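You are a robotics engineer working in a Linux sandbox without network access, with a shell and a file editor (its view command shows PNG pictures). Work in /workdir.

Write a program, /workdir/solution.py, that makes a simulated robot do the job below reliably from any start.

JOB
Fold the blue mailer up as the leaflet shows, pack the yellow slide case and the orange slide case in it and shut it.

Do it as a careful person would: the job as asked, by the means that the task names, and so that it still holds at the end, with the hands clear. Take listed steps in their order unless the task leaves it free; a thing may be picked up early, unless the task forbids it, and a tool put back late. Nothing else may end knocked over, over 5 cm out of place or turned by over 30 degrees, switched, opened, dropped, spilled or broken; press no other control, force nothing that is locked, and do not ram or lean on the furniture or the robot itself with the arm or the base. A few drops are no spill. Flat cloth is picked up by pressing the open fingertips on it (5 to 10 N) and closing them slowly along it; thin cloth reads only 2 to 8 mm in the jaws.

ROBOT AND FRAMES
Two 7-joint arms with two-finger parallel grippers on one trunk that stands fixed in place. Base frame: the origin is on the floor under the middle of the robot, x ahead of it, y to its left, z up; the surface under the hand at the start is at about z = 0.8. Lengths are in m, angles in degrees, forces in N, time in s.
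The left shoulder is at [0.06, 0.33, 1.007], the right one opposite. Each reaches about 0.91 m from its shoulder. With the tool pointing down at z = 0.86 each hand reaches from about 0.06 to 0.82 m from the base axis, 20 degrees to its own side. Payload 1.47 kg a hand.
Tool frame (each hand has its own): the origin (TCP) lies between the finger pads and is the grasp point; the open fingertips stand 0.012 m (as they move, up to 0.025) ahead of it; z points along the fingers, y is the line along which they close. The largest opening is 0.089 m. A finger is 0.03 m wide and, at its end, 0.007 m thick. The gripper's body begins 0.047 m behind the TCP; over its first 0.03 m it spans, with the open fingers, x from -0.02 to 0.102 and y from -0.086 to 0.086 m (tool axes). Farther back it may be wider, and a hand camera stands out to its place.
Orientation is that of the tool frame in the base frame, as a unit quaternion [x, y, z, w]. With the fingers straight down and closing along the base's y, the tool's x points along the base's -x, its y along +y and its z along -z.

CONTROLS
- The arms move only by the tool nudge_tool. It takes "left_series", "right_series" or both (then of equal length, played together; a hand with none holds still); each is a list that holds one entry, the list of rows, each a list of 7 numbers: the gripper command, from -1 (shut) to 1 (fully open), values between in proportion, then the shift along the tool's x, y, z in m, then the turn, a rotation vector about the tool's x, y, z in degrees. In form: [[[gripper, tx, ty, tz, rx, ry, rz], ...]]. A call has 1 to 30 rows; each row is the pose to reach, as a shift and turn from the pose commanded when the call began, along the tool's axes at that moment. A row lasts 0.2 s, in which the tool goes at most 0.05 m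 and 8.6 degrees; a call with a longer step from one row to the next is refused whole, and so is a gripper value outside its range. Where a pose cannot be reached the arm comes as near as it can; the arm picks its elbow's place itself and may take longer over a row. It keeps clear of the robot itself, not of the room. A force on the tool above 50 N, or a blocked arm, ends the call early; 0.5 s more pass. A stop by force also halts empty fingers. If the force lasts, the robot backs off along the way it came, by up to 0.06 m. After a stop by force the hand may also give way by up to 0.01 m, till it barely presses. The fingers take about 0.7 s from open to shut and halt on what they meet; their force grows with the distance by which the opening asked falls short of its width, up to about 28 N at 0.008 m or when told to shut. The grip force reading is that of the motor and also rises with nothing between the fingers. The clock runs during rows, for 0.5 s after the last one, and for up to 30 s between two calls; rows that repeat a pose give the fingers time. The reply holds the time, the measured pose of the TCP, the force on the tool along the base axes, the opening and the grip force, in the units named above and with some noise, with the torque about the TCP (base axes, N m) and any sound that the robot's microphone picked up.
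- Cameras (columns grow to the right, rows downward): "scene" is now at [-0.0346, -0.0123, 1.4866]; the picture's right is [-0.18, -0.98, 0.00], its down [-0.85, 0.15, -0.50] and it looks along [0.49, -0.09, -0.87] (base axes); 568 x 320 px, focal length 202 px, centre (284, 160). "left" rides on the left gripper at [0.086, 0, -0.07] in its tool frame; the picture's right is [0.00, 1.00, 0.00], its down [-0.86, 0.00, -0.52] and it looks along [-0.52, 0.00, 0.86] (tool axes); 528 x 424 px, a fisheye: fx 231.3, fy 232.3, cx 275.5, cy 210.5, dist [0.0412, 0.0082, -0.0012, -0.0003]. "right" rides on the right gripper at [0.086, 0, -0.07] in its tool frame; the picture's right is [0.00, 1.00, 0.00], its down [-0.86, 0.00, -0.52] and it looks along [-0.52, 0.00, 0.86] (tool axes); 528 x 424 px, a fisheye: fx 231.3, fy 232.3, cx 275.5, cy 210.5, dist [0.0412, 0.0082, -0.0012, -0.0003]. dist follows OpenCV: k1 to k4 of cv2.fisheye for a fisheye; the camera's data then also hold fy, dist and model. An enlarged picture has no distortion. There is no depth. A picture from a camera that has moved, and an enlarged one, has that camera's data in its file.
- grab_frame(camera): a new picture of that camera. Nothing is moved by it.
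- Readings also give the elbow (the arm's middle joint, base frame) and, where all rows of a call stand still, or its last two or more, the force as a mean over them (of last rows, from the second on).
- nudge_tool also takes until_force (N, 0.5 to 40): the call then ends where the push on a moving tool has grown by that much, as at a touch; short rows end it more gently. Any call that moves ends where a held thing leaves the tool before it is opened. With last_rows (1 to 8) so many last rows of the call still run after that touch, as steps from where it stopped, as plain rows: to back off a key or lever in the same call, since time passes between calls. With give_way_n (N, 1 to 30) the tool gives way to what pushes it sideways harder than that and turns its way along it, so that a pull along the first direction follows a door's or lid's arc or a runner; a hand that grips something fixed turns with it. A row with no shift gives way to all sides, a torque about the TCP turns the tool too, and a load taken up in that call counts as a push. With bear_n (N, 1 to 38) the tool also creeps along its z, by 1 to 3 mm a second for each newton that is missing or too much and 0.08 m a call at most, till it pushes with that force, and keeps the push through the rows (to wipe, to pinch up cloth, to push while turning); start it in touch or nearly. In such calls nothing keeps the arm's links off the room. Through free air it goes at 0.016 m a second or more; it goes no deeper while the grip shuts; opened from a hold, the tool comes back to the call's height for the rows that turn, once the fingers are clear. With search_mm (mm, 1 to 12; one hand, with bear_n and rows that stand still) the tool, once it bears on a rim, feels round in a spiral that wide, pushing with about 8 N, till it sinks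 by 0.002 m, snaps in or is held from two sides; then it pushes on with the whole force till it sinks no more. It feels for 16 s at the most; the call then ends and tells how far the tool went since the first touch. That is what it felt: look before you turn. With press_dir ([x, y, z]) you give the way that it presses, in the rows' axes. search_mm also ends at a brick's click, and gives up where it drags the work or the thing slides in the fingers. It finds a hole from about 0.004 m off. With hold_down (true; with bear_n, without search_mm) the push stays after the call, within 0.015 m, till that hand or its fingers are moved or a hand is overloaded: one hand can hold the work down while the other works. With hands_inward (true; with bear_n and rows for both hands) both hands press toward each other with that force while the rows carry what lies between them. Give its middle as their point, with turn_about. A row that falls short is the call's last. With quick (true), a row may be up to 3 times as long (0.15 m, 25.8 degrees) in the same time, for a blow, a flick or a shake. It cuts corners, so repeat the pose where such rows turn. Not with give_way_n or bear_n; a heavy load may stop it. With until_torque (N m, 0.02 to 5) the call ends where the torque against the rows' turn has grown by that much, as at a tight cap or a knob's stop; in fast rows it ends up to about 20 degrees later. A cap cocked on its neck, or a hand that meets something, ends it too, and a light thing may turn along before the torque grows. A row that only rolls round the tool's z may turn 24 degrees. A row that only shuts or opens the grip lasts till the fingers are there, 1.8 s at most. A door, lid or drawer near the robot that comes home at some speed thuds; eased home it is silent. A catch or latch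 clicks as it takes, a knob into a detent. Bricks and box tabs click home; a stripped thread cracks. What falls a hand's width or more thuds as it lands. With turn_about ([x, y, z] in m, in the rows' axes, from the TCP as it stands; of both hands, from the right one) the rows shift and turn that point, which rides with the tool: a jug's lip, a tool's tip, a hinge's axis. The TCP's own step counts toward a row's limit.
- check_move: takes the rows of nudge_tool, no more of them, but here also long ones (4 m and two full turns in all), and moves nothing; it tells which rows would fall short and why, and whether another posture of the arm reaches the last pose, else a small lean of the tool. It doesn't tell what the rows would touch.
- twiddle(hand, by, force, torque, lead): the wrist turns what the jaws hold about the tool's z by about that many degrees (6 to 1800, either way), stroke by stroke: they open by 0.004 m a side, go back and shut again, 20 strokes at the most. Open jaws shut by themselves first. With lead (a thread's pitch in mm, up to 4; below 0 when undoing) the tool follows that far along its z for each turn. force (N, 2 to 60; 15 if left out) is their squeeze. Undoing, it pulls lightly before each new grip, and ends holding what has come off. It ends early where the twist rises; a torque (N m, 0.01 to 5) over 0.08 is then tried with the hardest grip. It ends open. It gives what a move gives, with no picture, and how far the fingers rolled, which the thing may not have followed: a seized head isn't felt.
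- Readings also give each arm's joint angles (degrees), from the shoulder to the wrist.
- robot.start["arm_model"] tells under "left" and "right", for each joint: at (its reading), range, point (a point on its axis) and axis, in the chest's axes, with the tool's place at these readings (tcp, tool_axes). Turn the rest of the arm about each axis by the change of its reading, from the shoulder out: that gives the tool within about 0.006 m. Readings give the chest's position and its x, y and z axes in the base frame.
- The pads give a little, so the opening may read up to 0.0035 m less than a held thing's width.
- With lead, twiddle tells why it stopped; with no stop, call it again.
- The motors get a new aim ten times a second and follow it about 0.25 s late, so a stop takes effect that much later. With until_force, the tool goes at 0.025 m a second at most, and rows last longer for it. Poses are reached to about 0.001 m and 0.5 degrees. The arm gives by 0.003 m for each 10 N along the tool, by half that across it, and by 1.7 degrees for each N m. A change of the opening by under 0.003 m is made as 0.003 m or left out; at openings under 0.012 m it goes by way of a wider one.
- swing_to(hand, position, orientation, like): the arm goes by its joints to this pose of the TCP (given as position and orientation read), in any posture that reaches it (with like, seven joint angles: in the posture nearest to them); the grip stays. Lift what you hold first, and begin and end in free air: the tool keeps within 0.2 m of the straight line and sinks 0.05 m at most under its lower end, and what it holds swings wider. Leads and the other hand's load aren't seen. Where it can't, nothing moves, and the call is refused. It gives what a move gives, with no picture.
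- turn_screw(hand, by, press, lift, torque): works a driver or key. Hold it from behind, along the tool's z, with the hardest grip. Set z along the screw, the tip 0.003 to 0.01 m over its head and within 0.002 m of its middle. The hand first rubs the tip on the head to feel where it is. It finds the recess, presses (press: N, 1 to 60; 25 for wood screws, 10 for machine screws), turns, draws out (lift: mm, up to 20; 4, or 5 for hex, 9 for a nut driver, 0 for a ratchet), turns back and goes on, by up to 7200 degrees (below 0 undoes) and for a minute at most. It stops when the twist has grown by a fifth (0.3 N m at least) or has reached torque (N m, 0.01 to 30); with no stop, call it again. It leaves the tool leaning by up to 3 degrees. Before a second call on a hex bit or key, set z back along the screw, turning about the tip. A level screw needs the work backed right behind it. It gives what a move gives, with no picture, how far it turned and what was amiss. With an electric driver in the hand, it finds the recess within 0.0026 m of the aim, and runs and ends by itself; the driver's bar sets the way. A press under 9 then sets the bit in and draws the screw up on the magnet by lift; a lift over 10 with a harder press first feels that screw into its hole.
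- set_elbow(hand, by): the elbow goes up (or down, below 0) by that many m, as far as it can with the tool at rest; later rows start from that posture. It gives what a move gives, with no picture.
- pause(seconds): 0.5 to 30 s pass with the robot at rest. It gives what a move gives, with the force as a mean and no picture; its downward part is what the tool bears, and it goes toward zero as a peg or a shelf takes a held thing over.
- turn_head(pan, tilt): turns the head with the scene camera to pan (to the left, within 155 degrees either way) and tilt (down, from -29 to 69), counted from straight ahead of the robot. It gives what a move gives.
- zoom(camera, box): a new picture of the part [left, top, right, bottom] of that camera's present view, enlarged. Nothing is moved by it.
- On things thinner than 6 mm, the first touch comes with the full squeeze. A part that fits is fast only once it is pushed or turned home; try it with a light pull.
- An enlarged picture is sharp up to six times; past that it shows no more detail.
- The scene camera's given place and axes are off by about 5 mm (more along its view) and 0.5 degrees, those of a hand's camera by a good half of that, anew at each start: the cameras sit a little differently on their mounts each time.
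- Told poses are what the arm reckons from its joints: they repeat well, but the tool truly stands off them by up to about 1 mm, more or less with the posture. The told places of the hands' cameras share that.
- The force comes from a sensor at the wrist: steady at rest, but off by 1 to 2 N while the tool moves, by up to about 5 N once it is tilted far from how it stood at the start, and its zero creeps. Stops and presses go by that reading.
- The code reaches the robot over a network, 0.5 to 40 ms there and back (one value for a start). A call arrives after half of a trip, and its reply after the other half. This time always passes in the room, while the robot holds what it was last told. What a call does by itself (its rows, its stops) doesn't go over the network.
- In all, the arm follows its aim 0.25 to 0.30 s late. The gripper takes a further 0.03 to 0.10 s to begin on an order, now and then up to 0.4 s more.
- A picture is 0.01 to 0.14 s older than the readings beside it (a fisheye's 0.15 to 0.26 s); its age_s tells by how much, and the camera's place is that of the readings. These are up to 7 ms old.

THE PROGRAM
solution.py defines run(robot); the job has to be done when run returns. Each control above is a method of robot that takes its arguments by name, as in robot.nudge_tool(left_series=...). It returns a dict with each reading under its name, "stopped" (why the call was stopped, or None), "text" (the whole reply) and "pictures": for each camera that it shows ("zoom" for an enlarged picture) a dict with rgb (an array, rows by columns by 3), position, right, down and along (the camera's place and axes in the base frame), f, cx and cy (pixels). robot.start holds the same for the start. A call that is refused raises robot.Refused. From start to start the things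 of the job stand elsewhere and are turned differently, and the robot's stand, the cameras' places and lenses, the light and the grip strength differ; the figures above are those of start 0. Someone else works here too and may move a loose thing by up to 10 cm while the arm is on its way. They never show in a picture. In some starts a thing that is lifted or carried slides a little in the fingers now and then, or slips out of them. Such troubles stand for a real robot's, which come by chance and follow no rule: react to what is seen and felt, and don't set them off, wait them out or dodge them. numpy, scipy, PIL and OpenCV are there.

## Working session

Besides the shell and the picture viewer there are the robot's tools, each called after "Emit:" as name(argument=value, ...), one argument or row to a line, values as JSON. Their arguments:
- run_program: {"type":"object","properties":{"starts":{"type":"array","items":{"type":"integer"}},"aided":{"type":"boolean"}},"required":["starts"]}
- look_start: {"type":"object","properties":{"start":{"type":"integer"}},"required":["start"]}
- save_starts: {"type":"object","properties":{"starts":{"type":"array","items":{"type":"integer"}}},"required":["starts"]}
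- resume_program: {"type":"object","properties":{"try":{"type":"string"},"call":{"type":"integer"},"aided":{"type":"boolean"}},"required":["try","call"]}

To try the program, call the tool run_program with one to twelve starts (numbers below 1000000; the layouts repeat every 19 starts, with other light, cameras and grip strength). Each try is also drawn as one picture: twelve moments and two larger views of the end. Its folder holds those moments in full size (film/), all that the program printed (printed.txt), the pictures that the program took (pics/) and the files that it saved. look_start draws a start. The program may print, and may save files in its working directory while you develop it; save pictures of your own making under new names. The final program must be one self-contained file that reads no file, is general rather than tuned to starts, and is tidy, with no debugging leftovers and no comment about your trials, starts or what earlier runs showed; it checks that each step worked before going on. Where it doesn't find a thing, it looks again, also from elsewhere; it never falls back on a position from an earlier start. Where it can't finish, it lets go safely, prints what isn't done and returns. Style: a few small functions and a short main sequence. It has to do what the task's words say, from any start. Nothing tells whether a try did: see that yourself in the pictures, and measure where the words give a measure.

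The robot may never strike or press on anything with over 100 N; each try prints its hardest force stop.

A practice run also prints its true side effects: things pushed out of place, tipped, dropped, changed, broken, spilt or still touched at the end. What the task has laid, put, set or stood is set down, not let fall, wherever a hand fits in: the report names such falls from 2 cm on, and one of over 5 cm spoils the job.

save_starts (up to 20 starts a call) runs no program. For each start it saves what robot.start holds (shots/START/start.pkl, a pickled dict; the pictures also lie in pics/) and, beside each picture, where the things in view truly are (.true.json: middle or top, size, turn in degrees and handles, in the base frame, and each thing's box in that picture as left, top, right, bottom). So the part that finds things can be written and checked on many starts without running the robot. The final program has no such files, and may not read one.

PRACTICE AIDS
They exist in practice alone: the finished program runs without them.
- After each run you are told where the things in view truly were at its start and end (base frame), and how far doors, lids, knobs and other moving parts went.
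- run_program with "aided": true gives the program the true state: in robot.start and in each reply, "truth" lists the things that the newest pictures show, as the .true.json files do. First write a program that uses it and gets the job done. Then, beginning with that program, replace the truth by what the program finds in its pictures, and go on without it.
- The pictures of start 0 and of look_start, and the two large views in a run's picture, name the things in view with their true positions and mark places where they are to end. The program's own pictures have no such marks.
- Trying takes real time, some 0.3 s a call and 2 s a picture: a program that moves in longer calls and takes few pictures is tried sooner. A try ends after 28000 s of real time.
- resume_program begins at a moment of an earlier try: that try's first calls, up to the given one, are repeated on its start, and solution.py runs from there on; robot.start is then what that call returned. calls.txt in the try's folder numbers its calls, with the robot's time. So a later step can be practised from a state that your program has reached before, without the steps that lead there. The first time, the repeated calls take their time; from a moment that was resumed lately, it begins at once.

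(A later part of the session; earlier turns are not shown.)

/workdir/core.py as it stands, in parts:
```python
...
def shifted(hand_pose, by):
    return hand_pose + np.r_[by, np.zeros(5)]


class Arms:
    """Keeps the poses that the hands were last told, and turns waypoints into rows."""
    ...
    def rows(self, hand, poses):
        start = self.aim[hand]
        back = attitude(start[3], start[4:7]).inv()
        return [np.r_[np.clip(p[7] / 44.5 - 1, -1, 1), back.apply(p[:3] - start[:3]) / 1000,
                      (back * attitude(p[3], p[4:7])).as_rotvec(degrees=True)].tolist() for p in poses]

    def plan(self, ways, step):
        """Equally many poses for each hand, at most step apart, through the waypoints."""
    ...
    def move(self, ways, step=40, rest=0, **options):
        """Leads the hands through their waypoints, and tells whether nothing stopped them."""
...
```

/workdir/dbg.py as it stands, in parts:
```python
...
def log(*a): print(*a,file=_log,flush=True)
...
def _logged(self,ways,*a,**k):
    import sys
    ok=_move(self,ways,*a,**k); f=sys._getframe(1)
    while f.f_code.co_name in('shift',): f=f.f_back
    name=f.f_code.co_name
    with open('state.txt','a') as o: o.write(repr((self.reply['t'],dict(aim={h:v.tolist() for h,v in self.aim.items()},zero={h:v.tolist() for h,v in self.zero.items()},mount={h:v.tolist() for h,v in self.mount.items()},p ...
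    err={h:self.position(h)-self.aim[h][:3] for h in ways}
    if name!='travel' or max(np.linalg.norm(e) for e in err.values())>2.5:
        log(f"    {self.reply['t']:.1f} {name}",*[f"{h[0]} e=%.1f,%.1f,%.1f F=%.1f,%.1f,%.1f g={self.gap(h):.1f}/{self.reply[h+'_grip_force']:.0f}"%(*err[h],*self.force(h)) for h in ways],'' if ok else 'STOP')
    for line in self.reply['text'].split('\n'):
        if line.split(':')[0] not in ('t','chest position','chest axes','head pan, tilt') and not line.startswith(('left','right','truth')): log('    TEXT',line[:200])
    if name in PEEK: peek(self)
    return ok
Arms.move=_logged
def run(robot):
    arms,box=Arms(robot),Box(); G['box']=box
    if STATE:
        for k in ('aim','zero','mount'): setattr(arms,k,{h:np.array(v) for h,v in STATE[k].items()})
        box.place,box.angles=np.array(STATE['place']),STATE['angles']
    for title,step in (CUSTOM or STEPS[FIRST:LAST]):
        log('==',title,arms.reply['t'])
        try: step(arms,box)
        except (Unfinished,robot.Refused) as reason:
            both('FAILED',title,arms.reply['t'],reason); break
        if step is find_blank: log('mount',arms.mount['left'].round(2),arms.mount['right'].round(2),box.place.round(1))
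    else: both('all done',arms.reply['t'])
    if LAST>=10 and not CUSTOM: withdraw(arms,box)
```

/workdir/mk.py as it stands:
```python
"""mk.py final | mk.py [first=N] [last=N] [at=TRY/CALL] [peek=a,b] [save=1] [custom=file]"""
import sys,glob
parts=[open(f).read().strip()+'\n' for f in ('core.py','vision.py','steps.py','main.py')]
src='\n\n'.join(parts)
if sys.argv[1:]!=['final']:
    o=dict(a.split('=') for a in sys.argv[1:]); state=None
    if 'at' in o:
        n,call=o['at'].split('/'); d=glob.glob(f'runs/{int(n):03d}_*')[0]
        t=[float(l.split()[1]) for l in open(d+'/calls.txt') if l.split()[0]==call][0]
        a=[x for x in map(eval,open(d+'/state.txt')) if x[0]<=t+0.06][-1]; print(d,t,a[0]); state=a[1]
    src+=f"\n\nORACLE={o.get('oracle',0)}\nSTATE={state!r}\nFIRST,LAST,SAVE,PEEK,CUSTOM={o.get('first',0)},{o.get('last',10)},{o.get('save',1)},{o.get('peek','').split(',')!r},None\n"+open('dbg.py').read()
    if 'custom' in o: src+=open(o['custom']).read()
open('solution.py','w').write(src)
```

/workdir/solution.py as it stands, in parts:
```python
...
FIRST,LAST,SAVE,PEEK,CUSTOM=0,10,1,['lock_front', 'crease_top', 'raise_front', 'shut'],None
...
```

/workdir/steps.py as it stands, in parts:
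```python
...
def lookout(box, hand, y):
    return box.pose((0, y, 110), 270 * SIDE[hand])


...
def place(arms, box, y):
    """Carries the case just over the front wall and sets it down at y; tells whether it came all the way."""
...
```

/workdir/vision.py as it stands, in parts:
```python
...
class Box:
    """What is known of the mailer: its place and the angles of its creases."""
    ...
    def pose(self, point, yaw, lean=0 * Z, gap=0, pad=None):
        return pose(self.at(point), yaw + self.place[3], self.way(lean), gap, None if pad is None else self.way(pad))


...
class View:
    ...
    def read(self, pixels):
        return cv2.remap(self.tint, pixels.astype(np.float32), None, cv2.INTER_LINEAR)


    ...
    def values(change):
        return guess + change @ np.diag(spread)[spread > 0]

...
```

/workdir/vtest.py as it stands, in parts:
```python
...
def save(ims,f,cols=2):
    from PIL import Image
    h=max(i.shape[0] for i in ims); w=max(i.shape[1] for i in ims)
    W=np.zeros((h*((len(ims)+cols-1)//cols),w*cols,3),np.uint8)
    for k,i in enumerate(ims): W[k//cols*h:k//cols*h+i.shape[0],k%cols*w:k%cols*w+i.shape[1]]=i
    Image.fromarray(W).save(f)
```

Emit:
run_program(
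  starts=[2,6,8],
  aided=true,
)

```text
start 2: the program ran to its end; ended at 668 s after 468 calls; force stops 0; side effects: none; picture: runs/033_start2/film.png
truly, at the start (base frame, m): blue mailer middle [0.473, 0.166, 0.816], turned 0.0 degrees; yellow slide case middle [0.421, -0.11, 0.824], turned -92.0 degrees; blue mailer inside top [0.473, 0.168, 0.818], turned 0.0 degrees; orange slide case middle [0.537, -0.156, 0.822], turned 51.0 degrees; blue mailer left side middle [0.374, 0.166, 0.816], turned to 0.0 degrees (shut 90.0, open 0.0); blue mailer left back ear middle [0.373, 0.264, 0.816], turned to 0.0 degrees (shut 90.0, open 0.0); blue mailer inner wall middle [0.474, 0.016, 0.816], turned to 0.0 degrees (shut 90.0, open 0.0); blue mailer left front ear middle [0.374, 0.064, 0.816], turned to -0.0 degrees (shut 90.0, open 0.0); blue mailer wall top middle [0.474, 0.041, 0.816], turned to 0.0 degrees (shut 90.0, open 0.0); blue mailer back wall middle [0.472, 0.266, 0.816], turned to -0.0 degrees (shut 90.0, open 0.0); packing board middle [0.473, 0.193, 0.807], turned -90.0 degrees; blue mailer left lid wing middle [0.383, 0.362, 0.816], turned to 0.0 degrees (shut 90.0, open 0.0); blue mailer front wall middle [0.473, 0.067, 0.816], turned to -0.0 degrees (shut 90.0, open 0.0); blue mailer lid middle [0.472, 0.36, 0.816], turned to 0.0 degrees (shut 90.0, open 0.0); blue mailer right side middle [0.572, 0.167, 0.816], turned to 0.0 degrees (shut 90.0, open 0.0); blue mailer right back ear middle [0.571, 0.266, 0.816], turned to 0.0 degrees (shut 90.0, open 0.0)
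truly, at the end (base frame, m): blue mailer middle [0.472, 0.164, 0.816], turned 2.0 degrees; yellow slide case middle [0.471, 0.207, 0.827], turned -178.0 degrees; blue mailer inside top [0.471, 0.166, 0.818], turned 2.0 degrees; orange slide case middle [0.537, -0.16, 0.821], turned 50.0 degrees; blue mailer lid flap middle [0.463, 0.378, 0.963], turned to 46.1 degrees (shut 90.0, open 0.0); blue mailer lid middle [0.465, 0.327, 0.895], turned to 2.4 degrees (shut 90.0, open 0.0); blue mailer right lid wing middle [0.534, 0.32, 0.91], turned to 99.9 degrees (shut 90.0, open 0.0); blue mailer left lid wing middle [0.396, 0.314, 0.91], turned to 97.7 degrees (shut 90.0, open 0.0); blue mailer wall top middle [0.475, 0.091, 0.862], turned to 78.1 degrees (shut 90.0, open 0.0); blue mailer inner wall middle [0.474, 0.095, 0.841], turned to 100.8 degrees (shut 90.0, open 0.0); blue mailer front wall middle [0.475, 0.088, 0.839], turned to 89.5 degrees (shut 90.0, open 0.0); blue mailer left side middle [0.395, 0.161, 0.839], turned to 88.6 degrees (shut 90.0, open 0.0); blue mailer right side middle [0.549, 0.167, 0.839], turned to 88.6 degrees (shut 90.0, open 0.0); blue mailer back wall middle [0.468, 0.258, 0.831], turned to 41.1 degrees (shut 90.0, open 0.0); blue mailer left back ear middle [0.417, 0.237, 0.84], turned to 85.6 degrees (shut 90.0, open 0.0); blue mailer right back ear middle [0.52, 0.242, 0.84], turned to 84.4 degrees (shut 90.0, open 0.0)
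truly, parts that move: blue mailer left side turns from 90 (shut) to 0 (open) degrees: 0 at the start, 0 to 143.3 on the way, 88.6 at the end; blue mailer left back ear turns from 90 (shut) to 0 (open) degrees: 0 at the start, -20.4 to 148.9 on the way, 85.6 at the end; blue mailer inner wall turns from 90 (shut) to 0 (open) degrees: 0 at the start, 0 to 113 on the way, 100.8 at the end; blue mailer left front ear turns from 90 (shut) to 0 (open) degrees: -0 at the start, -20.5 to 146.8 on the way, 89.6 at the end; blue mailer wall top turns from 90 (shut) to 0 (open) degrees: 0 at the start, 0 to 98.5 on the way, 78.1 at the end; blue mailer back wall turns from 90 (shut) to 0 (open) degrees: -0 at the start, -0.1 to 87.6 on the way, 41.1 at the end; blue mailer left lid wing turns from 90 (shut) to 0 (open) degrees: 0 at the start, 0 to 166.1 on the way, 97.7 at the end; blue mailer front wall turns from 90 (shut) to 0 (open) degrees: -0 at the start, -0 to 92.4 on the way, 89.5 at the end
FAILED pack the yellow slide case 664.7 the yellow slide case does not lie flat in the mailer

start 6: the program ran to its end; ended at 541 s after 402 calls; force stops 0; side effects: none; picture: runs/033_start6/film.png
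truly, at the start (base frame, m): blue mailer middle [0.38, 0.218, 0.816], turned 0.0 degrees; yellow slide case middle [0.289, -0.023, 0.824], turned -89.0 degrees; blue mailer inside top [0.38, 0.22, 0.818], turned 0.0 degrees; orange slide case middle [0.426, -0.051, 0.824], turned 2.0 degrees; blue mailer back wall middle [0.38, 0.318, 0.816], turned to -0.0 degrees (shut 90.0, open 0.0); packing board middle [0.38, 0.245, 0.807], turned -90.0 degrees; blue mailer left back ear middle [0.281, 0.317, 0.816], turned to 0.0 degrees (shut 90.0, open 0.0); blue mailer left side middle [0.281, 0.218, 0.816], turned to 0.0 degrees (shut 90.0, open 0.0); blue mailer right back ear middle [0.479, 0.317, 0.816], turned to 0.0 degrees (shut 90.0, open 0.0); blue mailer right side middle [0.479, 0.218, 0.816], turned to 0.0 degrees (shut 90.0, open 0.0); blue mailer lid middle [0.38, 0.412, 0.816], turned to 0.0 degrees (shut 90.0, open 0.0); blue mailer left lid wing middle [0.291, 0.415, 0.816], turned to 0.0 degrees (shut 90.0, open 0.0); blue mailer front wall middle [0.38, 0.119, 0.816], turned to -0.0 degrees (shut 90.0, open 0.0); blue mailer right lid wing middle [0.469, 0.415, 0.816], turned to 0.0 degrees (shut 90.0, open 0.0); mailer leaflet middle [0.63, 0.245, 0.933], turned -90.0 degrees; blue mailer left front ear middle [0.281, 0.117, 0.816], turned to -0.0 degrees (shut 90.0, open 0.0)
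truly, at the end (base frame, m): blue mailer middle [0.381, 0.22, 0.816], turned 0.0 degrees; blue mailer wall top middle [0.38, 0.147, 0.862], turned to 80.3 degrees (shut 90.0, open 0.0); blue mailer front wall middle [0.38, 0.143, 0.839], turned to 89.5 degrees (shut 90.0, open 0.0); blue mailer inner wall middle [0.38, 0.15, 0.84], turned to 99.8 degrees (shut 90.0, open 0.0); blue mailer back wall middle [0.381, 0.297, 0.839], turned to 89.4 degrees (shut 90.0, open 0.0); blue mailer right front ear middle [0.429, 0.147, 0.839], turned to 89.6 degrees (shut 90.0, open 0.0); blue mailer right back ear middle [0.432, 0.294, 0.839], turned to 89.5 degrees (shut 90.0, open 0.0); blue mailer lid middle [0.381, 0.226, 0.859], turned to 92.6 degrees (shut 90.0, open 0.0); blue mailer right lid wing middle [0.449, 0.223, 0.842], turned to 101.2 degrees (shut 90.0, open 0.0); blue mailer right side middle [0.457, 0.22, 0.839], turned to 89.3 degrees (shut 90.0, open 0.0); blue mailer left side middle [0.304, 0.221, 0.839], turned to 89.3 degrees (shut 90.0, open 0.0); packing board middle [0.38, 0.245, 0.807], turned -90.0 degrees; mailer leaflet middle [0.63, 0.245, 0.933], turned -90.0 degrees; loan card middle [0.58, 0.65, 0.801], turned -180.0 degrees; booklet middle [0.6, -0.21, 0.803], turned -97.0 degrees; booklet middle [0.6, -0.21, 0.801], turned -86.0 degrees
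truly, parts that move: blue mailer back wall turns from 90 (shut) to 0 (open) degrees: -0 at the start, -0 to 90.5 on the way, 89.4 at the end; blue mailer left back ear turns from 90 (shut) to 0 (open) degrees: 0 at the start, -26.1 to 150.2 on the way, 89.5 at the end; blue mailer left side turns from 90 (shut) to 0 (open) degrees: 0 at the start, 0 to 145.3 on the way, 89.3 at the end; blue mailer right back ear turns from 90 (shut) to 0 (open) degrees: 0 at the start, -20.7 to 147.8 on the way, 89.5 at the end; blue mailer right side turns from 90 (shut) to 0 (open) degrees: 0 at the start, 0 to 143.4 on the way, 89.3 at the end; blue mailer lid turns from 90 (shut) to 0 (open) degrees: 0 at the start, -0.3 to 92.6 on the way, 92.6 at the end; blue mailer left lid wing turns from 90 (shut) to 0 (open) degrees: 0 at the start, 0 to 172 on the way, 101.7 at the end; blue mailer front wall turns from 90 (shut) to 0 (open) degrees: -0 at the start, -0 to 92.3 on the way, 89.5 at the end
all done 536.7

start 8: the program ran to its end; ended at 327 s after 271 calls; force stops 0; side effects: none; picture: runs/033_start8/film.png
truly, at the start (base frame, m): blue mailer middle [0.38, 0.118, 0.816], turned 0.0 degrees; yellow slide case middle [0.333, -0.092, 0.824], turned -1.0 degrees; blue mailer inside top [0.38, 0.12, 0.818], turned 0.0 degrees; orange slide case middle [0.446, -0.172, 0.824], turned -172.0 degrees; packing board middle [0.38, 0.145, 0.807], turned -90.0 degrees; blue mailer back wall middle [0.38, 0.218, 0.816], turned to -0.0 degrees (shut 90.0, open 0.0); blue mailer left side middle [0.281, 0.118, 0.816], turned to 0.0 degrees (shut 90.0, open 0.0); blue mailer inner wall middle [0.38, -0.032, 0.816], turned to 0.0 degrees (shut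 90.0, open 0.0); blue mailer left back ear middle [0.281, 0.217, 0.816], turned to 0.0 degrees (shut 90.0, open 0.0); blue mailer right side middle [0.479, 0.118, 0.816], turned to 0.0 degrees (shut 90.0, open 0.0); blue mailer front wall middle [0.38, 0.019, 0.816], turned to -0.0 degrees (shut 90.0, open 0.0); blue mailer wall top middle [0.38, -0.007, 0.816], turned to 0.0 degrees (shut 90.0, open 0.0); blue mailer right back ear middle [0.479, 0.217, 0.816], turned to 0.0 degrees (shut 90.0, open 0.0); blue mailer left front ear middle [0.281, 0.017, 0.816], turned to -0.0 degrees (shut 90.0, open 0.0); blue mailer right front ear middle [0.479, 0.017, 0.816], turned to -0.0 degrees (shut 90.0, open 0.0); blue mailer lid middle [0.38, 0.312, 0.816], turned to 0.0 degrees (shut 90.0, open 0.0)
truly, at the end (base frame, m): blue mailer middle [0.382, 0.142, 0.816], turned 0.0 degrees; yellow slide case middle [0.333, -0.092, 0.824], turned -1.0 degrees; blue mailer inside top [0.382, 0.144, 0.818], turned 0.0 degrees; orange slide case middle [0.446, -0.172, 0.824], turned -172.0 degrees; blue mailer lid middle [0.383, 0.335, 0.817], turned to -0.2 degrees (shut 90.0, open 0.0); blue mailer lid flap middle [0.384, 0.425, 0.817], turned to -0.0 degrees (shut 90.0, open 0.0); blue mailer left lid wing middle [0.294, 0.339, 0.817], turned to 0.0 degrees (shut 90.0, open 0.0); blue mailer right lid wing middle [0.473, 0.338, 0.817], turned to 0.0 degrees (shut 90.0, open 0.0); blue mailer left back ear middle [0.331, 0.218, 0.84], turned to 85.4 degrees (shut 90.0, open 0.0); blue mailer back wall middle [0.383, 0.241, 0.817], turned to 0.2 degrees (shut 90.0, open 0.0); blue mailer right back ear middle [0.434, 0.217, 0.84], turned to 84.7 degrees (shut 90.0, open 0.0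); blue mailer wall top middle [0.381, 0.069, 0.862], turned to 78.6 degrees (shut 90.0, open 0.0); blue mailer inner wall middle [0.381, 0.072, 0.841], turned to 100.3 degrees (shut 90.0, open 0.0); blue mailer front wall middle [0.381, 0.065, 0.839], turned to 89.5 degrees (shut 90.0, open 0.0); blue mailer left side middle [0.305, 0.143, 0.839], turned to 88.6 degrees (shut 90.0, open 0.0); blue mailer right front ear middle [0.43, 0.068, 0.84], turned to 89.6 degrees (shut 90.0, open 0.0)
truly, parts that move: blue mailer back wall turns from 90 (shut) to 0 (open) degrees: -0 at the start, -0 to 1.3 on the way, 0.2 at the end; blue mailer left side turns from 90 (shut) to 0 (open) degrees: 0 at the start, 0 to 145.2 on the way, 88.6 at the end; blue mailer inner wall turns from 90 (shut) to 0 (open) degrees: 0 at the start, 0 to 109.5 on the way, 100.3 at the end; blue mailer left back ear turns from 90 (shut) to 0 (open) degrees: 0 at the start, -25.7 to 149 on the way, 85.4 at the end; blue mailer right side turns from 90 (shut) to 0 (open) degrees: 0 at the start, 0 to 142.9 on the way, 88.6 at the end; blue mailer front wall turns from 90 (shut) to 0 (open) degrees: -0 at the start, -0 to 90.7 on the way, 89.5 at the end; blue mailer wall top turns from 90 (shut) to 0 (open) degrees: 0 at the start, 0 to 98.4 on the way, 78.6 at the end; blue mailer right back ear turns from 90 (shut) to 0 (open) degrees: 0 at the start, -19.3 to 146.7 on the way, 84.7 at the end
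FAILED fold the wings and the tuck 323.0 the holding hand does not bear on the mailer
```

```bash
cd /workdir; for s in 2 6 8; do echo "#### $s"; grep -E "^==|sv[0-9]|cs[0-9]|BAD|FAIL|TEXT|STOP|mount" runs/033_start$s/log.txt | cut -c1-150 | sed 's/ [0-9.]*s$//' ; done | grep -v "force on the tool changed" | head -150
```

```text
#### 2
== find the blank 0.0
    19.5 find_blank r e=0.0,0.0,0.0 F=0.1,-0.2,0.0 g=0.0/22 STOP
mount [-0.37 -3.57 -4.45  0.03 -0.08  0.03] [ 1.   -2.98  4.26  0.2   0.01  0.03] [4.722e+02 1.665e+02 8.146e+02 6.000e-01]
== make room for the fingers 19.5
   sv1 t=23 [214] [-0.5 -0.   0.5] 
== fold the sides up 23.1
   sv2 t=28 [248] [-2.5  1.5  0.5] 
   sv3 t=36 [234] [-2.1  0.9  0.5] 
   sv4 t=68 [226] [-2.8  0.8  0.6] NS=11/12
   sv5 t=101 [176] [-2.8  1.  -0. ] NS=86/85 NBE=0/-8 NFE=0/-8
   sv6 t=137 [174] [-3.4  1.5  0.6] FS=84/85 FBE=0/-6 FFE=0/-6
== turn the ears in 136.9
   sv7 t=169 [192] [-2.2 -0.4  0.6] NBE=85/86 NFE=-17/-8 FBE=82/83 FFE=-17/-6
   sv8 t=177 [196] [ 0.2 -0.7  0.5] 
   sv9 t=185 [182] [-0.4 -0.8  0.4] 
   sv10 t=217 [200] [-0.  -0.5  0.4] NFE=83/85 FFE=83/84
== roll and lock the front wall 216.8
   sv11 t=244 [166] [-0.3 -0.2  0.5] FRW=29/29 IW=13/9
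   sv12 t=330 [136] [-0.8  0.3 -0.3] FRW=57/90 WT=7/78 IW=14/101 NFE=83/90 FFE=83/90
== fold the wings and the tuck 329.5
   sv13 t=338 [119] [-1.1  0.2 -0.2] 
   sv14 t=346 [122] [-1.5  0.3 -0.2] 
   sv15 t=375 [128] [-1.1  0.4  0.1] NW=109/98
   sv16 t=404 [129] [-2.2  0.  -0.2] FW=101/100
   sv17 t=428 [115] [-1.4 -4.  -0.2] TUC=42/46
   BAD PLACE
== raise the back wall 427.9
   sv18 t=435 [142] [-1.7  1.9 -0.1] FRW=97/90
   sv19 t=442 [111] [-1.4 -0.1 -0.2] 
   sv20 t=470 [142] [-0.7  0.3 -0.1] BW=46/43 LID=-17/3
== pack the yellow slide case 470.3
   sv21 t=474 [115] [-0.7  0.7 -0.1] 
   cs22 [ 419.3 -110.2  822.7   88.4   -3.1    1. ] [59, 69] err [-1.7 -0.2 -1.3] 0.4 tilt 0
   cs23 [468.7 211.2 818.8   1.1   2.7  -4.1] [81] err [-3.3  0.2 -8.2] 0.1 tilt 0
   sv24 t=511 [122] [-0.8  1.  -0.3] 
   cs25 [ 4.720e+02  2.106e+02  8.255e+02  1.000e+00 -4.000e-01  5.000e-01] [57, 57] err [ 0.  -0.4 -1.5] 0.0 tilt 0
   cs26 [467.1 211.  819.5   1.9   2.9  -4. ] [81] err [-3.9  1.  -7.5] -0.1 tilt 0
   sv27 t=542 [117] [-0.1  0.4 -0. ] 
   cs28 [ 4.693e+02  2.101e+02  8.249e+02  1.800e+00 -4.000e-01  5.000e-01] [59, 59] err [-1.7  0.1 -2.1] -0.2 tilt 0
   cs29 [469.2 210.6 819.3   2.3   3.1  -4.2] [81] err [-3.8  1.6 -7.7] 0.3 tilt 0
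   sv30 t=575 [117] [-0.3  0.6  0.1] 
   cs31 [470.5 208.6 824.    2.3  -2.    1.1] [63, 56] err [-2.5 -0.4 -3. ] 0.3 tilt 0
   cs32 [469.1 210.2 818.7   2.6   3.6  -4.4] [88] err [-3.9  2.2 -8.3] 0.6 tilt 0
   sv33 t=606 [119] [-0.7  0.7  0.2] 
   cs34 [ 4.723e+02  2.081e+02  8.249e+02  2.300e+00 -3.000e-01 -1.200e+00] [61, 59] err [-0.7  0.1 -2.1] 0.3 tilt 0
   cs35 [467.7 209.2 819.4   2.5   2.5  -4.2] [82] err [-3.3  1.2 -7.6] 0.5 tilt 0
   sv36 t=638 [113] [-0.6  1.   0.3] 
   cs37 [ 4.700e+02  2.079e+02  8.250e+02  2.500e+00 -4.000e-01 -1.000e-01] [59, 57] err [-1.  -0.1 -2. ] 0.5 tilt 0
   cs38 [466.5 209.  818.4   2.9   3.4  -4.4] [82] err [-4.5  2.  -8.6] 0.9 tilt 0
FAILED pack the yellow slide case 664.7 the yellow slide case does not lie flat in the mailer
#### 6
== find the blank 0.0
    18.8 find_blank r e=0.0,0.0,0.0 F=0.1,-0.1,0.6 g=0.0/15 STOP
mount [ 0.84  0.51 -4.68  0.14 -0.19 -0.2 ] [-0.09  0.34 -1.27  0.23  0.39 -0.13] [ 3.800e+02  2.179e+02  8.141e+02 -1.000e-01]
== make room for the fingers 18.8
   sv1 t=22 [197] [ 0. -0. -0.] 
== fold the sides up 22.4
   sv2 t=28 [229] [-0.3  0.  -0.1] 
   sv3 t=36 [235] [-0.1 -0.9 -0. ] 
   sv4 t=70 [171] [-0.2 -0.8 -0.3] NS=87/87 NBE=0/-12 NFE=0/-12
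   sv5 t=107 [179] [-0.7 -1.2  0.1] FS=85/85 FBE=0/-8 FFE=0/-8
== turn the ears in 107.0
   sv6 t=138 [199] [-0.2 -2.6  0.1] NBE=85/86 FBE=83/85 FFE=-17/-8
   sv7 t=146 [163] [ 0.1 -0.7  0.1] 
   sv8 t=154 [168] [ 0.3 -0.7  0. ] 
   sv9 t=185 [194] [ 0.2 -0.6  0.1] NFE=84/84 FFE=84/85
== roll and lock the front wall 184.7
   sv10 t=213 [157] [ 0.4 -0.6  0.2] FRW=29/29 IW=12/10
   sv11 t=292 [159] [-0.  -0.4 -0.2] FRW=112/90 WT=16/78 IW=43/101 NFE=83/90
== fold the wings and the tuck 291.6
   sv12 t=300 [112] [-0.6 -0.2 -0.1] 
   sv13 t=309 [112] [-0.2 -0.5 -0.1] 
   sv14 t=337 [151] [-1.1 -0.9  0.3] NW=109/102
   sv15 t=366 [148] [-0.2 -1.1  0.2] FW=109/101
   sv16 t=390 [118] [-0.4 -3.7  0.1] TUC=42/45
== raise the back wall 389.8
   sv17 t=396 [108] [-0.7  0.5  0.1] 
   sv18 t=404 [108] [-0.4 -0.2  0.1] 
   sv19 t=434 [145] [ 0.2  0.6 -0.1] BW=13/42 LID=-13/5
== pack the yellow slide case 433.5
   sv20 t=437 [105] [0.7 0.8 0. ] 
   cs21 [ 2.895e+02 -2.310e+01  8.220e+02  9.030e+01  2.000e-01 -1.600e+00] [60, 58] err [ 0.5 -0.1 -2. ] -0.7 tilt 0
   cs22 [ 3.775e+02  2.637e+02  8.214e+02 -2.000e-01  6.000e-01 -4.000e+00] [89] err [-2.5  1.7 -5.6] -0.2 tilt 0
== pack the orange slide case 465.0
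   sv23 t=469 [106] [ 0.6  0.9 -0.1] 
   cs24 [ 4.263e+02 -5.040e+01  8.217e+02  2.400e+00  1.500e+00 -1.000e-01] [58, 62] err [ 0.3 -0.4 -2.3] 0.4 tilt 0
   cs25 [ 3.809e+02  1.977e+02  8.250e+02 -0.000e+00  3.000e-01  7.000e-01] [58] err [-0.1 -0.3 -2. ] -0.0 tilt 0
== shut the lid 493.9
   sv26 t=498 [125] [ 0.3  0.9 -0.1] 
   sv27 t=537 [160] [-0.2  1.1 -0.2] BW=91/89 LID=86/93 TUC=44/86
#### 8
== find the blank 0.0
    19.9 find_blank r e=0.0,0.0,0.0 F=0.0,0.0,0.4 g=0.0/22 STOP
mount [ 1.12 -3.68  3.22 -0.07  0.01 -0.09] [ 0.03 -0.49  0.12 -0.02  0.26 -0.02] [380.4 118.4 814.5  -0. ]
== make room for the fingers 19.9
   sv1 t=24 [205] [ 0.6  1.  -0.1] 
   sv2 t=29 [254] [ 0.2  0.3 -0.1] 
   sv3 t=35 [253] [ 0.3  0.3 -0.1] 
   sv4 t=44 [209] [ 0.8 -0.  -0.3] 
== fold the sides up 43.6
   sv5 t=49 [233] [ 0.5 -0.7 -0.3] 
   sv6 t=57 [231] [ 0.8 -0.4 -0.3] 
   sv7 t=91 [183] [ 0.4  0.  -0.5] NS=87/86 NBE=0/-12 NFE=0/-12
   sv8 t=126 [187] [ 0.1 -0.4 -0.3] FS=85/85 FBE=0/-7 FFE=0/-7
== turn the ears in 126.2
   sv9 t=157 [213] [ 1.1 -2.2 -0.2] NBE=84/86 FBE=83/85 FFE=-17/-7
   sv10 t=165 [167] [-0.2  0.2 -0.4] 
   sv11 t=172 [171] [ 0.1  0.2 -0.5] 
   sv12 t=203 [203] [ 0.4  0.4 -0.5] NFE=85/86 FFE=83/84
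== roll and lock the front wall 202.8
   sv13 t=229 [160] [ 1.4  1.1 -0.8] FRW=28/28 IW=16/11
   sv14 t=306 [155] [ 0.9  0.5 -0.5] FRW=111/90 WT=-15/79 IW=80/100 NFE=83/90 FFE=83/90
== fold the wings and the tuck 306.4
   sv15 t=313 [234] [ 1.8  1.1 -0.2] 
FAILED fold the wings and the tuck 323.0 the holding hand does not bear on the mailer
```

```bash
cd /workdir && sed -n '/== fold the wings/,$p' runs/033_start8/log.txt | cut -c1-170
```

```text
== fold the wings and the tuck 306.4
    309.1 ease_off l e=-0.3,0.1,0.2 F=0.0,-0.1,-0.1 g=0.0/23 
    312.4 travel r e=0.8,-96.8,0.4 F=-0.5,-0.1,0.0 g=0.0/22 l e=-1.0,-75.9,-0.3 F=0.7,1.0,-0.5 g=0.0/23 
    313.2 travel r e=0.8,-96.6,1.6 F=-0.2,-0.3,0.4 g=0.0/23 l e=-0.9,-62.9,-0.2 F=0.3,1.0,-0.7 g=0.0/23 
   sv15 t=313 [234] [ 1.8  1.1 -0.2]  0.3s
    314.9 travel r e=1.7,-96.8,1.0 F=-0.2,0.2,-0.3 g=0.0/23 
    315.7 travel r e=1.7,-96.8,105.4 F=-0.1,0.0,-0.2 g=0.0/22 
    316.9 press r e=0.1,-97.6,105.1 F=-0.1,0.1,0.2 g=0.0/22 
    318.2 press r e=-2.9,-98.5,106.2 F=0.0,0.0,0.0 g=0.0/22 
    319.8 press r e=-5.5,-100.8,106.6 F=0.1,0.0,0.2 g=0.0/22 
    321.4 press r e=-9.8,-101.3,107.5 F=-0.1,0.0,0.2 g=0.0/22 
    323.0 press r e=-12.9,-103.3,107.4 F=0.0,0.1,0.2 g=0.0/23 
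FAILED fold the wings and the tuck 323.0 the holding hand does not bear on the mailer
    325.0 withdraw l e=-27.8,-56.7,9.8 F=0.0,0.2,0.3 g=8.5/0 r e=-30.4,-71.4,127.7 F=0.0,0.3,-0.2 g=7.6/0 
    327.0 withdraw l e=-6.5,-46.3,0.7 F=0.1,-0.2,0.3 g=8.5/0 r e=-28.8,-55.0,135.3 F=0.0,0.2,0.0 g=7.6/0 
```

```bash
cd /workdir && sed -n '/== roll and lock/,/== fold the wings/p' runs/033_start8/log.txt | sed -n '12,62p' | cut -c1-130; grep -n -i "heard" runs/02[67]*/printed.txt runs/026*/log.txt | head -5; awk '$2>305 && $2<317' runs/033_start8/calls.txt | cut -c1-250
```

```text
    239.1 raise_front r e=-0.4,0.3,0.4 F=-0.1,-1.1,-0.8 g=0.0/23 
      peek  [383. 141.  -1.] FFE=89 NFE=89 FRW=87
    243.0 crease_top r e=0.5,3.1,5.8 F=-0.6,1.1,8.3 g=0.0/22 
      peek  [383. 141.  -1.] FFE=96 NFE=96 FRW=90 WT=46 IW=26
    244.1 settle r e=0.5,3.3,6.6 F=-0.3,1.6,9.8 g=0.0/23 
    245.0 settle r e=0.8,3.4,6.3 F=0.2,0.8,9.7 g=0.0/22 
    250.9 crease_top r e=-0.6,0.3,0.6 F=0.9,-0.7,0.8 g=0.0/23 
      peek  [383. 141.  -1.] FS=86 NS=86 FFE=89 NFE=89 FRW=87 WT=56 IW=15
    253.4 lock_front r e=-1.0,0.5,0.8 F=0.1,0.3,1.4 g=45.5/1 
      peek  [383. 141.  -1.] FFE=88 NFE=88 FRW=78 WT=62 IW=16
    256.5 lock_front r e=-0.4,-0.1,4.5 F=-2.2,-3.6,10.2 g=26.0/4 
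      peek  [383. 141.  -1.] FS=90 NS=90 FFE=93 NFE=93 FRW=91 WT=98 IW=32
    257.7 lock_front r e=-1.3,0.6,1.3 F=-2.2,0.7,2.4 g=24.8/2 
      peek  [383. 141.  -1.] FFE=91 NFE=91 WT=97 IW=46
    258.8 lock_front r e=-0.6,1.0,1.7 F=-1.9,0.0,4.3 g=20.7/4 
      peek  [383. 141.  -1.] IW=56
    259.8 lock_front r e=-0.6,2.4,0.9 F=-0.7,4.2,1.5 g=20.0/17 
      peek  [383. 141.  -1.] FFE=90 NFE=90 IW=59
    260.9 lock_front r e=-0.8,1.3,0.7 F=-1.7,2.3,0.9 g=16.1/19 
      peek  [383. 141.  -1.] FS=89 NS=89 WT=81 IW=82
    262.0 lock_front r e=-0.7,1.4,0.8 F=-1.9,2.1,0.8 g=16.1/19 
      peek  [383. 141.  -1.] 
    263.8 lock_front r e=-0.7,0.7,4.9 F=-2.0,-2.0,9.0 g=14.0/28 
      peek  [383. 141.   0.] WT=75 IW=93
    264.8 lock_front r e=-0.7,0.8,6.7 F=-1.4,-2.5,11.2 g=13.6/12 
      peek  [383. 141.   0.] 
    266.3 lock_front r e=-0.1,1.2,5.0 F=-0.4,-1.6,9.2 g=14.0/6 
      peek  [383. 141.   0.] IW=94
    267.8 lock_front r e=-0.5,0.4,-1.1 F=-0.4,-1.9,-2.8 g=24.8/2 
      peek  [383. 141.   0.] FS=88 FFE=92 NFE=91 IW=74
    268.8 lock_front r e=-0.2,0.0,-0.7 F=0.6,-1.2,0.0 g=19.6/4 
      peek  [383. 141.   0.] WT=78 IW=86
    270.7 lock_front r e=-0.3,1.1,-0.7 F=-0.2,1.7,-0.2 g=17.3/9 
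      peek  [383. 141.   0.] FFE=91 WT=74 IW=94
    272.4 lock_front r e=-0.2,-0.6,-0.2 F=-1.1,-3.0,-2.1 g=10.8/14 
      peek  [383. 141.   0.] FFE=90 NFE=90 WT=72 IW=108 BW=1
    273.4 lock_front r e=0.0,-0.3,0.4 F=-1.3,-3.1,-1.9 g=10.3/16 
      peek  [383. 142.   0.] 
    274.7 lock_front r e=0.0,-0.5,2.4 F=-2.2,-5.6,2.0 g=9.9/16 
      peek  [383. 142.   0.] WT=71 IW=110
    276.3 lock_front r e=0.0,-0.5,1.1 F=-1.0,-3.4,2.0 g=10.3/4 
      peek  [383. 142.   0.] WT=74 IW=105
    278.4 lock_front r e=0.2,0.6,1.3 F=0.0,-1.6,1.3 g=13.1/1 
      peek  [383. 142.   0.] FRW=90 WT=76 IW=103
    279.8 lock_front r e=0.3,0.2,0.6 F=-0.3,-2.0,-1.6 g=24.4/1 
      peek  [383. 142.   0.] 
    280.9 lock_front r e=0.4,0.2,0.9 F=0.7,-1.1,-0.1 g=19.6/1 
      peek  [383. 142.   0.] WT=78 IW=101
    281.9 lock_front r e=0.7,0.6,0.8 F=0.1,-2.0,-1.1 g=14.0/1 
      peek  [383. 142.   0.] 
    283.0 lock_front r e=0.5,-0.5,0.2 F=1.8,-2.5,0.0 g=10.8/6 
runs/026_start0/printed.txt:18:TEXT heard: click, click
runs/026_start0/printed.txt:24:heard: click, click
256 305.4 s nudge_tool
257 306.4 s nudge_tool
258 306.4 s grab_frame
259 309.1 s nudge_tool
260 312.4 s nudge_tool
261 313.2 s nudge_tool
262 313.2 s grab_frame
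263 314.9 s nudge_tool
264 315.7 s nudge_tool
265 316.9 s nudge_toolgrep: runs/026*/log.txt: No such file or directory
```

```bash
cd /workdir && ls runs/033_start8/film runs/033_start8 | head -60 | tr '\n' ' '; python -c "
from PIL import Image
im=Image.open('runs/033_start8/film.png'); print(im.size)
w,h=im.size; im.crop((0,int(h*0.55),w,h)).resize((1100,int(1100*h*0.45/w))).save('pics/a.png')"
```

```text
runs/033_start8: calls.txt film film.png log.txt pics printed.txt solution.py state.txt sv01.pkl sv02.pkl sv03.pkl sv04.pkl sv05.pkl sv06.pkl sv07.pkl sv08.pkl sv09.pkl sv10.pkl sv11.pkl sv12.pkl sv13.pkl sv14.pkl sv15.pkl  runs/033_start8/film: 00_0s.png 01_13s.png 02_43s.png 03_59s.png 04_86s.png 05_103s.png 06_138s.png 07_164s.png 08_198s.png 09_234s.png 10_293s.png 11_327s.png (1280, 1000)
```

View /workdir/pics/a.png

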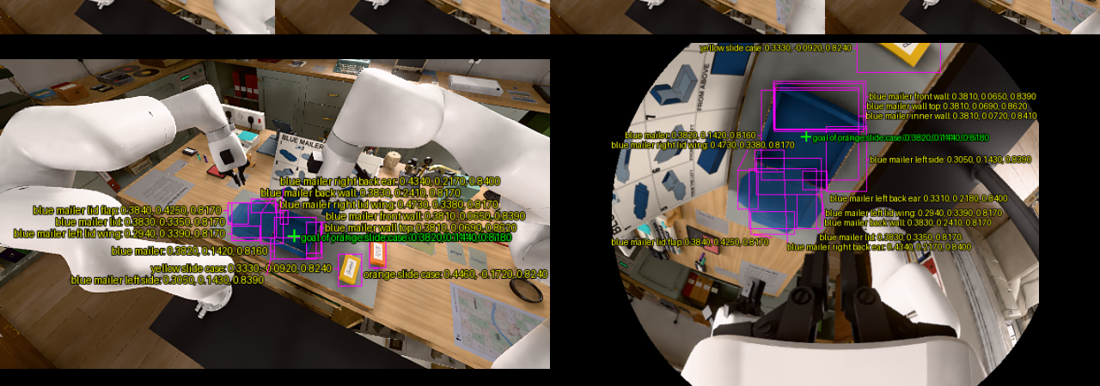

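```bash
cd /workdir && cut -c1-220 runs/026_start0/printed.txt | head -40; for s in 2 6; do echo "## $s"; sed -n '/== roll and lock/,/== fold the wings/p' runs/033_start$s/log.txt | grep -A200 "crease_top" | paste -sd' ' | sed 's/  */ /g; s/ \([0-9]*\.[0-9] [ls]\)/\n\1/g' | sed 's/lock_front r//; s/peek \[[^]]*\]//; s/F[FB]E=[0-9]*//; s/NFE=[0-9]*//' | head -24; done
```

```text
   # resumed ([328.0, 17.0], 0)  RS=90 LS=90 RBe=90 LBe=90 RFe=91 LFe=92 FW=90 WT=98 IW=46
start l e=0.0,0.0,0.0 F=-0.3,0.2,1.5 r e=0.1,-0.1,0.0 F=0.4,0.1,0.5
press l e=6.6,-2.4,14.7 F=-0.7,1.2,31.4
gap 25.2/24 z 27 4.1 r e=1.1,1.0,1.5 F=1.6,1.9,3.3
   #    RFe=90 IW=47
gap 21.3/19 z 28 5.6 r e=0.7,0.4,0.7 F=3.4,1.0,0.9
   #    IW=60
gap 20.3/14 z 30 15.6 r e=0.6,1.9,-0.7 F=2.5,4.1,-3.0
   #    FW=89 WT=96 IW=63
gap 14.7/9 z 31 14.7 r e=0.3,2.5,-0.4 F=3.8,6.1,-3.7
   #  ([327.0, 16.0], 0)  RS=89 LS=89 WT=76 IW=94
gap 11.2/5 z 31 16.4 r e=1.0,2.5,0.2 F=3.8,4.5,-2.7
   #    FW=90 WT=71 IW=110
gap 11.2/5 z 26 16.0 r e=0.9,2.5,5.2 F=0.8,2.7,5.8
   #  ([327.0, 16.0], -1)  
gap 11.5/9 z 24 8.0 r e=1.7,2.1,6.1 F=2.2,1.0,8.2
   #    WT=80 IW=101
TEXT heard: click, click
gap 12.9/12 z 22 1.9 r e=-0.1,0.6,0.9 F=0.2,1.7,-0.2
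   #    
on: [-0.0003, -0.0001, 1.007]
chest axes: [[1.0, 0.0, 0.0004], [0.0, 1.0, 0.0], [-0.0004, 0.0, 1.0]]
head pan, tilt: [-10.3, 59.9]
heard: click, click
gap 29.7/30 z 24 0.0 r e=-0.1,-1.0,0.3 F=0.3,-0.4,-0.2
   #    IW=98
up r e=-0.6,10.2,0.1 F=0.7,-0.6,-0.5
   #    LFe=90
## 2
 258.7 crease_top r e=1.1,2.3,8.0 F=0.0,-0.2,10.2 g=0.0/23    FRW=92 WT=35 IW=22
259.7 settle r e=1.5,3.1,8.3 F=0.5,1.4,10.8 g=0.0/23
260.7 settle r e=2.3,3.8,10.3 F=1.2,1.3,12.3 g=0.0/23
261.6 settle r e=3.3,2.6,9.3 F=2.7,0.2,11.2 g=0.0/22
262.4 settle r e=4.3,1.6,8.9 F=3.8,-0.2,10.7 g=0.0/22
263.1 settle r e=5.3,0.6,8.5 F=5.3,-0.8,9.5 g=0.0/22 269.0 crease_top r e=-0.4,-0.3,-0.1 F=-0.4,-1.5,1.3 g=0.0/23  FS=86 NS=86   FRW=88 WT=59 IW=12
271.4  e=-0.1,-0.1,-0.3 F=0.0,-0.6,1.5 g=44.7/0   FRW=81 WT=63
274.4  e=0.6,0.7,4.7 F=-1.0,-0.7,8.5 g=25.5/2  FS=90 NS=90   FRW=91 WT=98 IW=32
278.2  e=-0.4,1.0,1.9 F=-0.6,0.2,3.6 g=25.3/2    WT=97 IW=47
279.2  e=0.1,1.9,2.0 F=-0.2,2.2,3.0 g=21.3/7  IW=58
280.7  e=0.1,3.2,1.2 F=1.5,4.4,1.7 g=20.8/15  FRW=89 IW=61
282.2  e=-0.2,2.0,0.9 F=0.1,2.4,3.0 g=16.0/17  FS=89 NS=89 WT=79 IW=86
283.2  e=-0.2,2.0,1.1 F=0.0,2.1,3.1 g=15.2/28  FRW=91 WT=75 IW=92
285.0  e=0.0,1.0,5.5 F=-3.4,-1.7,9.9 g=12.0/17    WT=69 IW=106
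286.0  e=0.2,1.1,5.8 F=-3.5,-1.3,10.5 g=12.0/7   
287.9  e=0.4,1.3,0.6 F=1.2,3.2,0.8 g=15.5/9  FRW=89 WT=74 IW=96
290.1  e=0.1,-0.1,-0.6 F=-0.8,-1.6,-1.4 g=24.5/2    FRW=90 WT=72 IW=79
291.1  e=0.2,0.3,0.4 F=1.1,-0.6,0.1 g=20.0/2  WT=75 IW=89
292.9  e=0.4,0.8,0.1 F=-0.8,1.4,-1.2 g=16.8/7    WT=73 IW=99
293.9  e=0.5,-0.2,0.1 F=-1.6,0.3,-3.5 g=11.2/8  WT=69 IW=111
295.1  e=0.5,-0.0,0.3 F=1.2,0.7,-2.7 g=10.7/15  WT=67 IW=112
296.9  e=0.6,0.1,3.7 F=-1.1,-1.5,3.3 g=10.5/16 
297.9  e=0.9,0.2,4.7 F=-1.5,-1.8,4.8 g=10.5/4  WT=74 IW=106
300.6  e=0.7,0.1,0.7 F=0.1,-0.9,0.9 g=12.0/0  WT=75 IW=104
## 6
 226.6 crease_top r e=1.4,3.2,8.0 F=-1.1,0.6,9.4 g=0.0/17  NS=81   FRW=92 WT=36 IW=23
227.6 settle r e=2.0,3.9,9.3 F=0.0,1.8,10.3 g=0.0/17
228.6 settle r e=2.6,4.2,10.4 F=0.8,1.9,10.8 g=0.0/17
229.6 settle r e=3.6,2.5,9.7 F=2.0,0.9,10.8 g=0.0/14
230.3 settle r e=5.1,1.7,9.5 F=3.1,0.0,10.0 g=0.0/15
231.1 settle r e=6.3,1.5,9.2 F=4.4,-0.1,10.3 g=0.0/16 237.2 crease_top r e=-0.1,-0.0,0.3 F=-1.0,-0.5,1.2 g=0.0/17  FS=86 NS=87   FRW=87 WT=58 IW=13
239.6  e=0.7,-0.3,0.2 F=0.3,0.3,1.2 g=44.9/0  FRW=81 WT=61
242.6  e=0.7,0.7,5.3 F=-0.6,-0.6,8.3 g=25.7/2  FS=90 NS=90   FRW=91 WT=98 IW=30
244.4  e=0.3,1.6,3.1 F=0.2,1.7,4.4 g=25.4/1    IW=42
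247.5  e=-0.0,2.0,2.1 F=0.9,3.7,1.7 g=21.5/5    FRW=90 IW=57
249.0  e=0.1,2.6,1.0 F=2.0,6.3,-0.5 g=20.3/12  FRW=89 WT=97 IW=61
250.1  e=-0.3,2.1,0.8 F=2.0,5.5,-0.9 g=17.9/16  FS=90 WT=94 IW=66
251.1  e=-0.3,2.0,0.9 F=1.8,5.0,-0.3 g=17.9/16 
252.3  e=-0.1,2.0,5.3 F=0.0,1.0,6.3 g=17.2/15  NS=90
253.3  e=-0.1,2.0,7.0 F=-1.3,-0.3,9.7 g=16.8/14 
254.7  e=0.0,1.9,7.9 F=-2.1,-1.4,11.2 g=16.8/9 
256.7  e=-0.0,-0.2,0.6 F=-2.6,-0.1,0.3 g=25.0/3  WT=91 IW=57
257.7  e=0.1,0.2,0.5 F=0.0,2.9,0.8 g=21.5/6  WT=95 IW=64
258.7  e=0.1,2.2,-0.3 F=1.3,5.5,0.3 g=21.1/12  WT=93 IW=66
260.2  e=-0.2,1.0,-0.1 F=1.4,3.3,0.0 g=16.8/15  FS=89 WT=82 IW=84
261.2  e=-0.2,1.6,0.2 F=-0.2,3.3,-0.1 g=15.2/20   FRW=90 WT=74 IW=95
263.0  e=-0.1,0.7,4.2 F=-2.7,0.0,5.9 g=12.5/12  WT=69 IW=106
264.0  e=-0.1,0.8,5.9 F=-2.7,-2.4,9.4 g=12.1/6 
266.0  e=-0.3,1.0,0.8 F=-1.3,2.3,1.5 g=16.4/8  NS=88  FRW=89 WT=76 IW=94
```

```bash
cd /workdir && python - <<'EOF'
s=open('dbg.py').read()
old=s[s.index("    for line in self.reply['text'].split"):s.index("    if name in PEEK")]
s=s.replace(old,"")
s=s.replace("def run(robot):\n    arms,box=Arms(robot),Box()","""class Spy:
    def __init__(s,r): s.r=r
    def __getattr__(s,n):
        f=getattr(s.r,n)
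        if n in('start','Refused'): return f
        def g(**k):
            rep=f(**k)
            for line in rep['text'].split('\\n'):
                if line.split(':')[0] not in rep and not line.startswith(('truth','picture')) and n not in('grab_frame','zoom') or 'heard' in line: log('    TEXT',n,line[:260])
            return rep
        return g
def run(robot):
    robot=Spy(robot)
    arms,box=Arms(robot),Box()""")
s=s.replace("'' if ok else 'STOP')","'' if ok else 'STOP',*([self.reply[h+'_joint angles'] for h in ways] if max(np.linalg.norm(e) for e in err.values())>25 else []))")
open('dbg.py','w').write(s)
EOF
cat > exp.py <<'EOF'
def probe(arms,box):
    r=arms.robot
    log(arms.reply['text'][:900])
    goals={'right':box.pose((0,168,113),-180,-30*Y),'left':lookout(box,'left',290)}
    tops={h:box.place[2]+135 for h in goals}
    ways={h:[shifted(arms.aim[h],Z*max(0,tops[h]-arms.aim[h][2])),shifted(g,Z*(tops[h]-g[2]))] for h,g in goals.items()}
    path=arms.plan(ways,40)
    for i in range(0,len(path['left']),3):
        arms.move({h:path[h][i:i+3] for h in path},50)
        log(i,*[(h,arms.aim[h].round(),arms.reply[h+'_joint angles'],arms.reply[h+'_elbow']) for h in path])
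    for h in goals:
        log(h,r.check_move(**{h+'_series':[arms.rows(h,[shifted(arms.aim[h],0*Z)])]})['text'])
CUSTOM=[('probe',probe)]
EOF
python mk.py at=33/259 custom=exp.py 2>&1; ls -d runs/033*; python - <<'EOF'
import json
m=open('/workdir/kin.py').read(); print(m[:1500])
EOF
```

```text
runs/033_start8 309.1 309.1
runs/033_start2
runs/033_start6
runs/033_start8
import numpy as np,pickle
from scipy.spatial.transform import Rotation as Rot
from scipy.optimize import least_squares
S=pickle.load(open('shots/0/start.pkl','rb')); AM=S['arm_model']; CH=np.array([0,0,1.007])
def fk(h,q):
    m=AM[h]; R=np.eye(3); t=np.zeros(3); pts=[]
    for i in range(7):
        p=np.array(m['point'][i]); a=np.array(m['axis'][i]); a=a/np.linalg.norm(a)
        pts.append(R@p+t+CH)
        Q=Rot.from_rotvec(a*np.radians(q[i]-m['at'][i])).as_matrix()
        t=R@(p-Q@p)+t; R=R@Q
    return R@np.array(m['tcp'])+t+CH, R@np.array(m['tool_axes']).T, np.array(pts)
def ik(h,p,R,q0):
    rg=np.array(AM[h]['range']); q0=np.clip(q0,rg[:,0]+1,rg[:,1]-1)
    def f(q):
        a,b,_=fk(h,q); return np.r_[(a-p)*1000,np.degrees(Rot.from_matrix(b@R.as_matrix().T).as_rotvec())*3,(q-q0)*0.003]
    s=least_squares(f,q0,bounds=(rg[:,0],rg[:,1])); return s.x,np.linalg.norm(s.fun[:6])
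if __name__=='__main__':
    from lib import *
    np.set_printoptions(precision=0,suppress=True,linewidth=200)
    for h,cases in (('right',[('down',DOWN,-139),('yaw90',down(90),131),('yaw-90',down(-90),-49),('yaw180',down(180),41),('y90 t25',rot(X,25)*down(90),131),('y-90 t35',rot(X,35)*down(-90),-49),('y0 t35',rot(X,35)*DOWN,-139),('y180 t35',rot(X,35)*down(180),41)]),):
        for n,R,j in cases:
            for P in ((0.2,0.0,0.84),(0.32,-0.15,0.84),(0.26,0.32,0.84),(0.6,0.17,0.84),(0.48,0.4,0.84)):
                q0=np.array(AM[h]['at']); q0[6]=j
                q,e=ik(h,np.array(P),R,q0)
```

```bash
cd /workdir && sed -i "s/d=glob.glob(f'runs\/{int(n):03d}_\*')\[0\]/d=glob.glob(f'runs\/{n}*')[0]/" mk.py && python mk.py at=033_start8/259 custom=exp.py
```

```text
runs/033_start8 309.1 309.1
```

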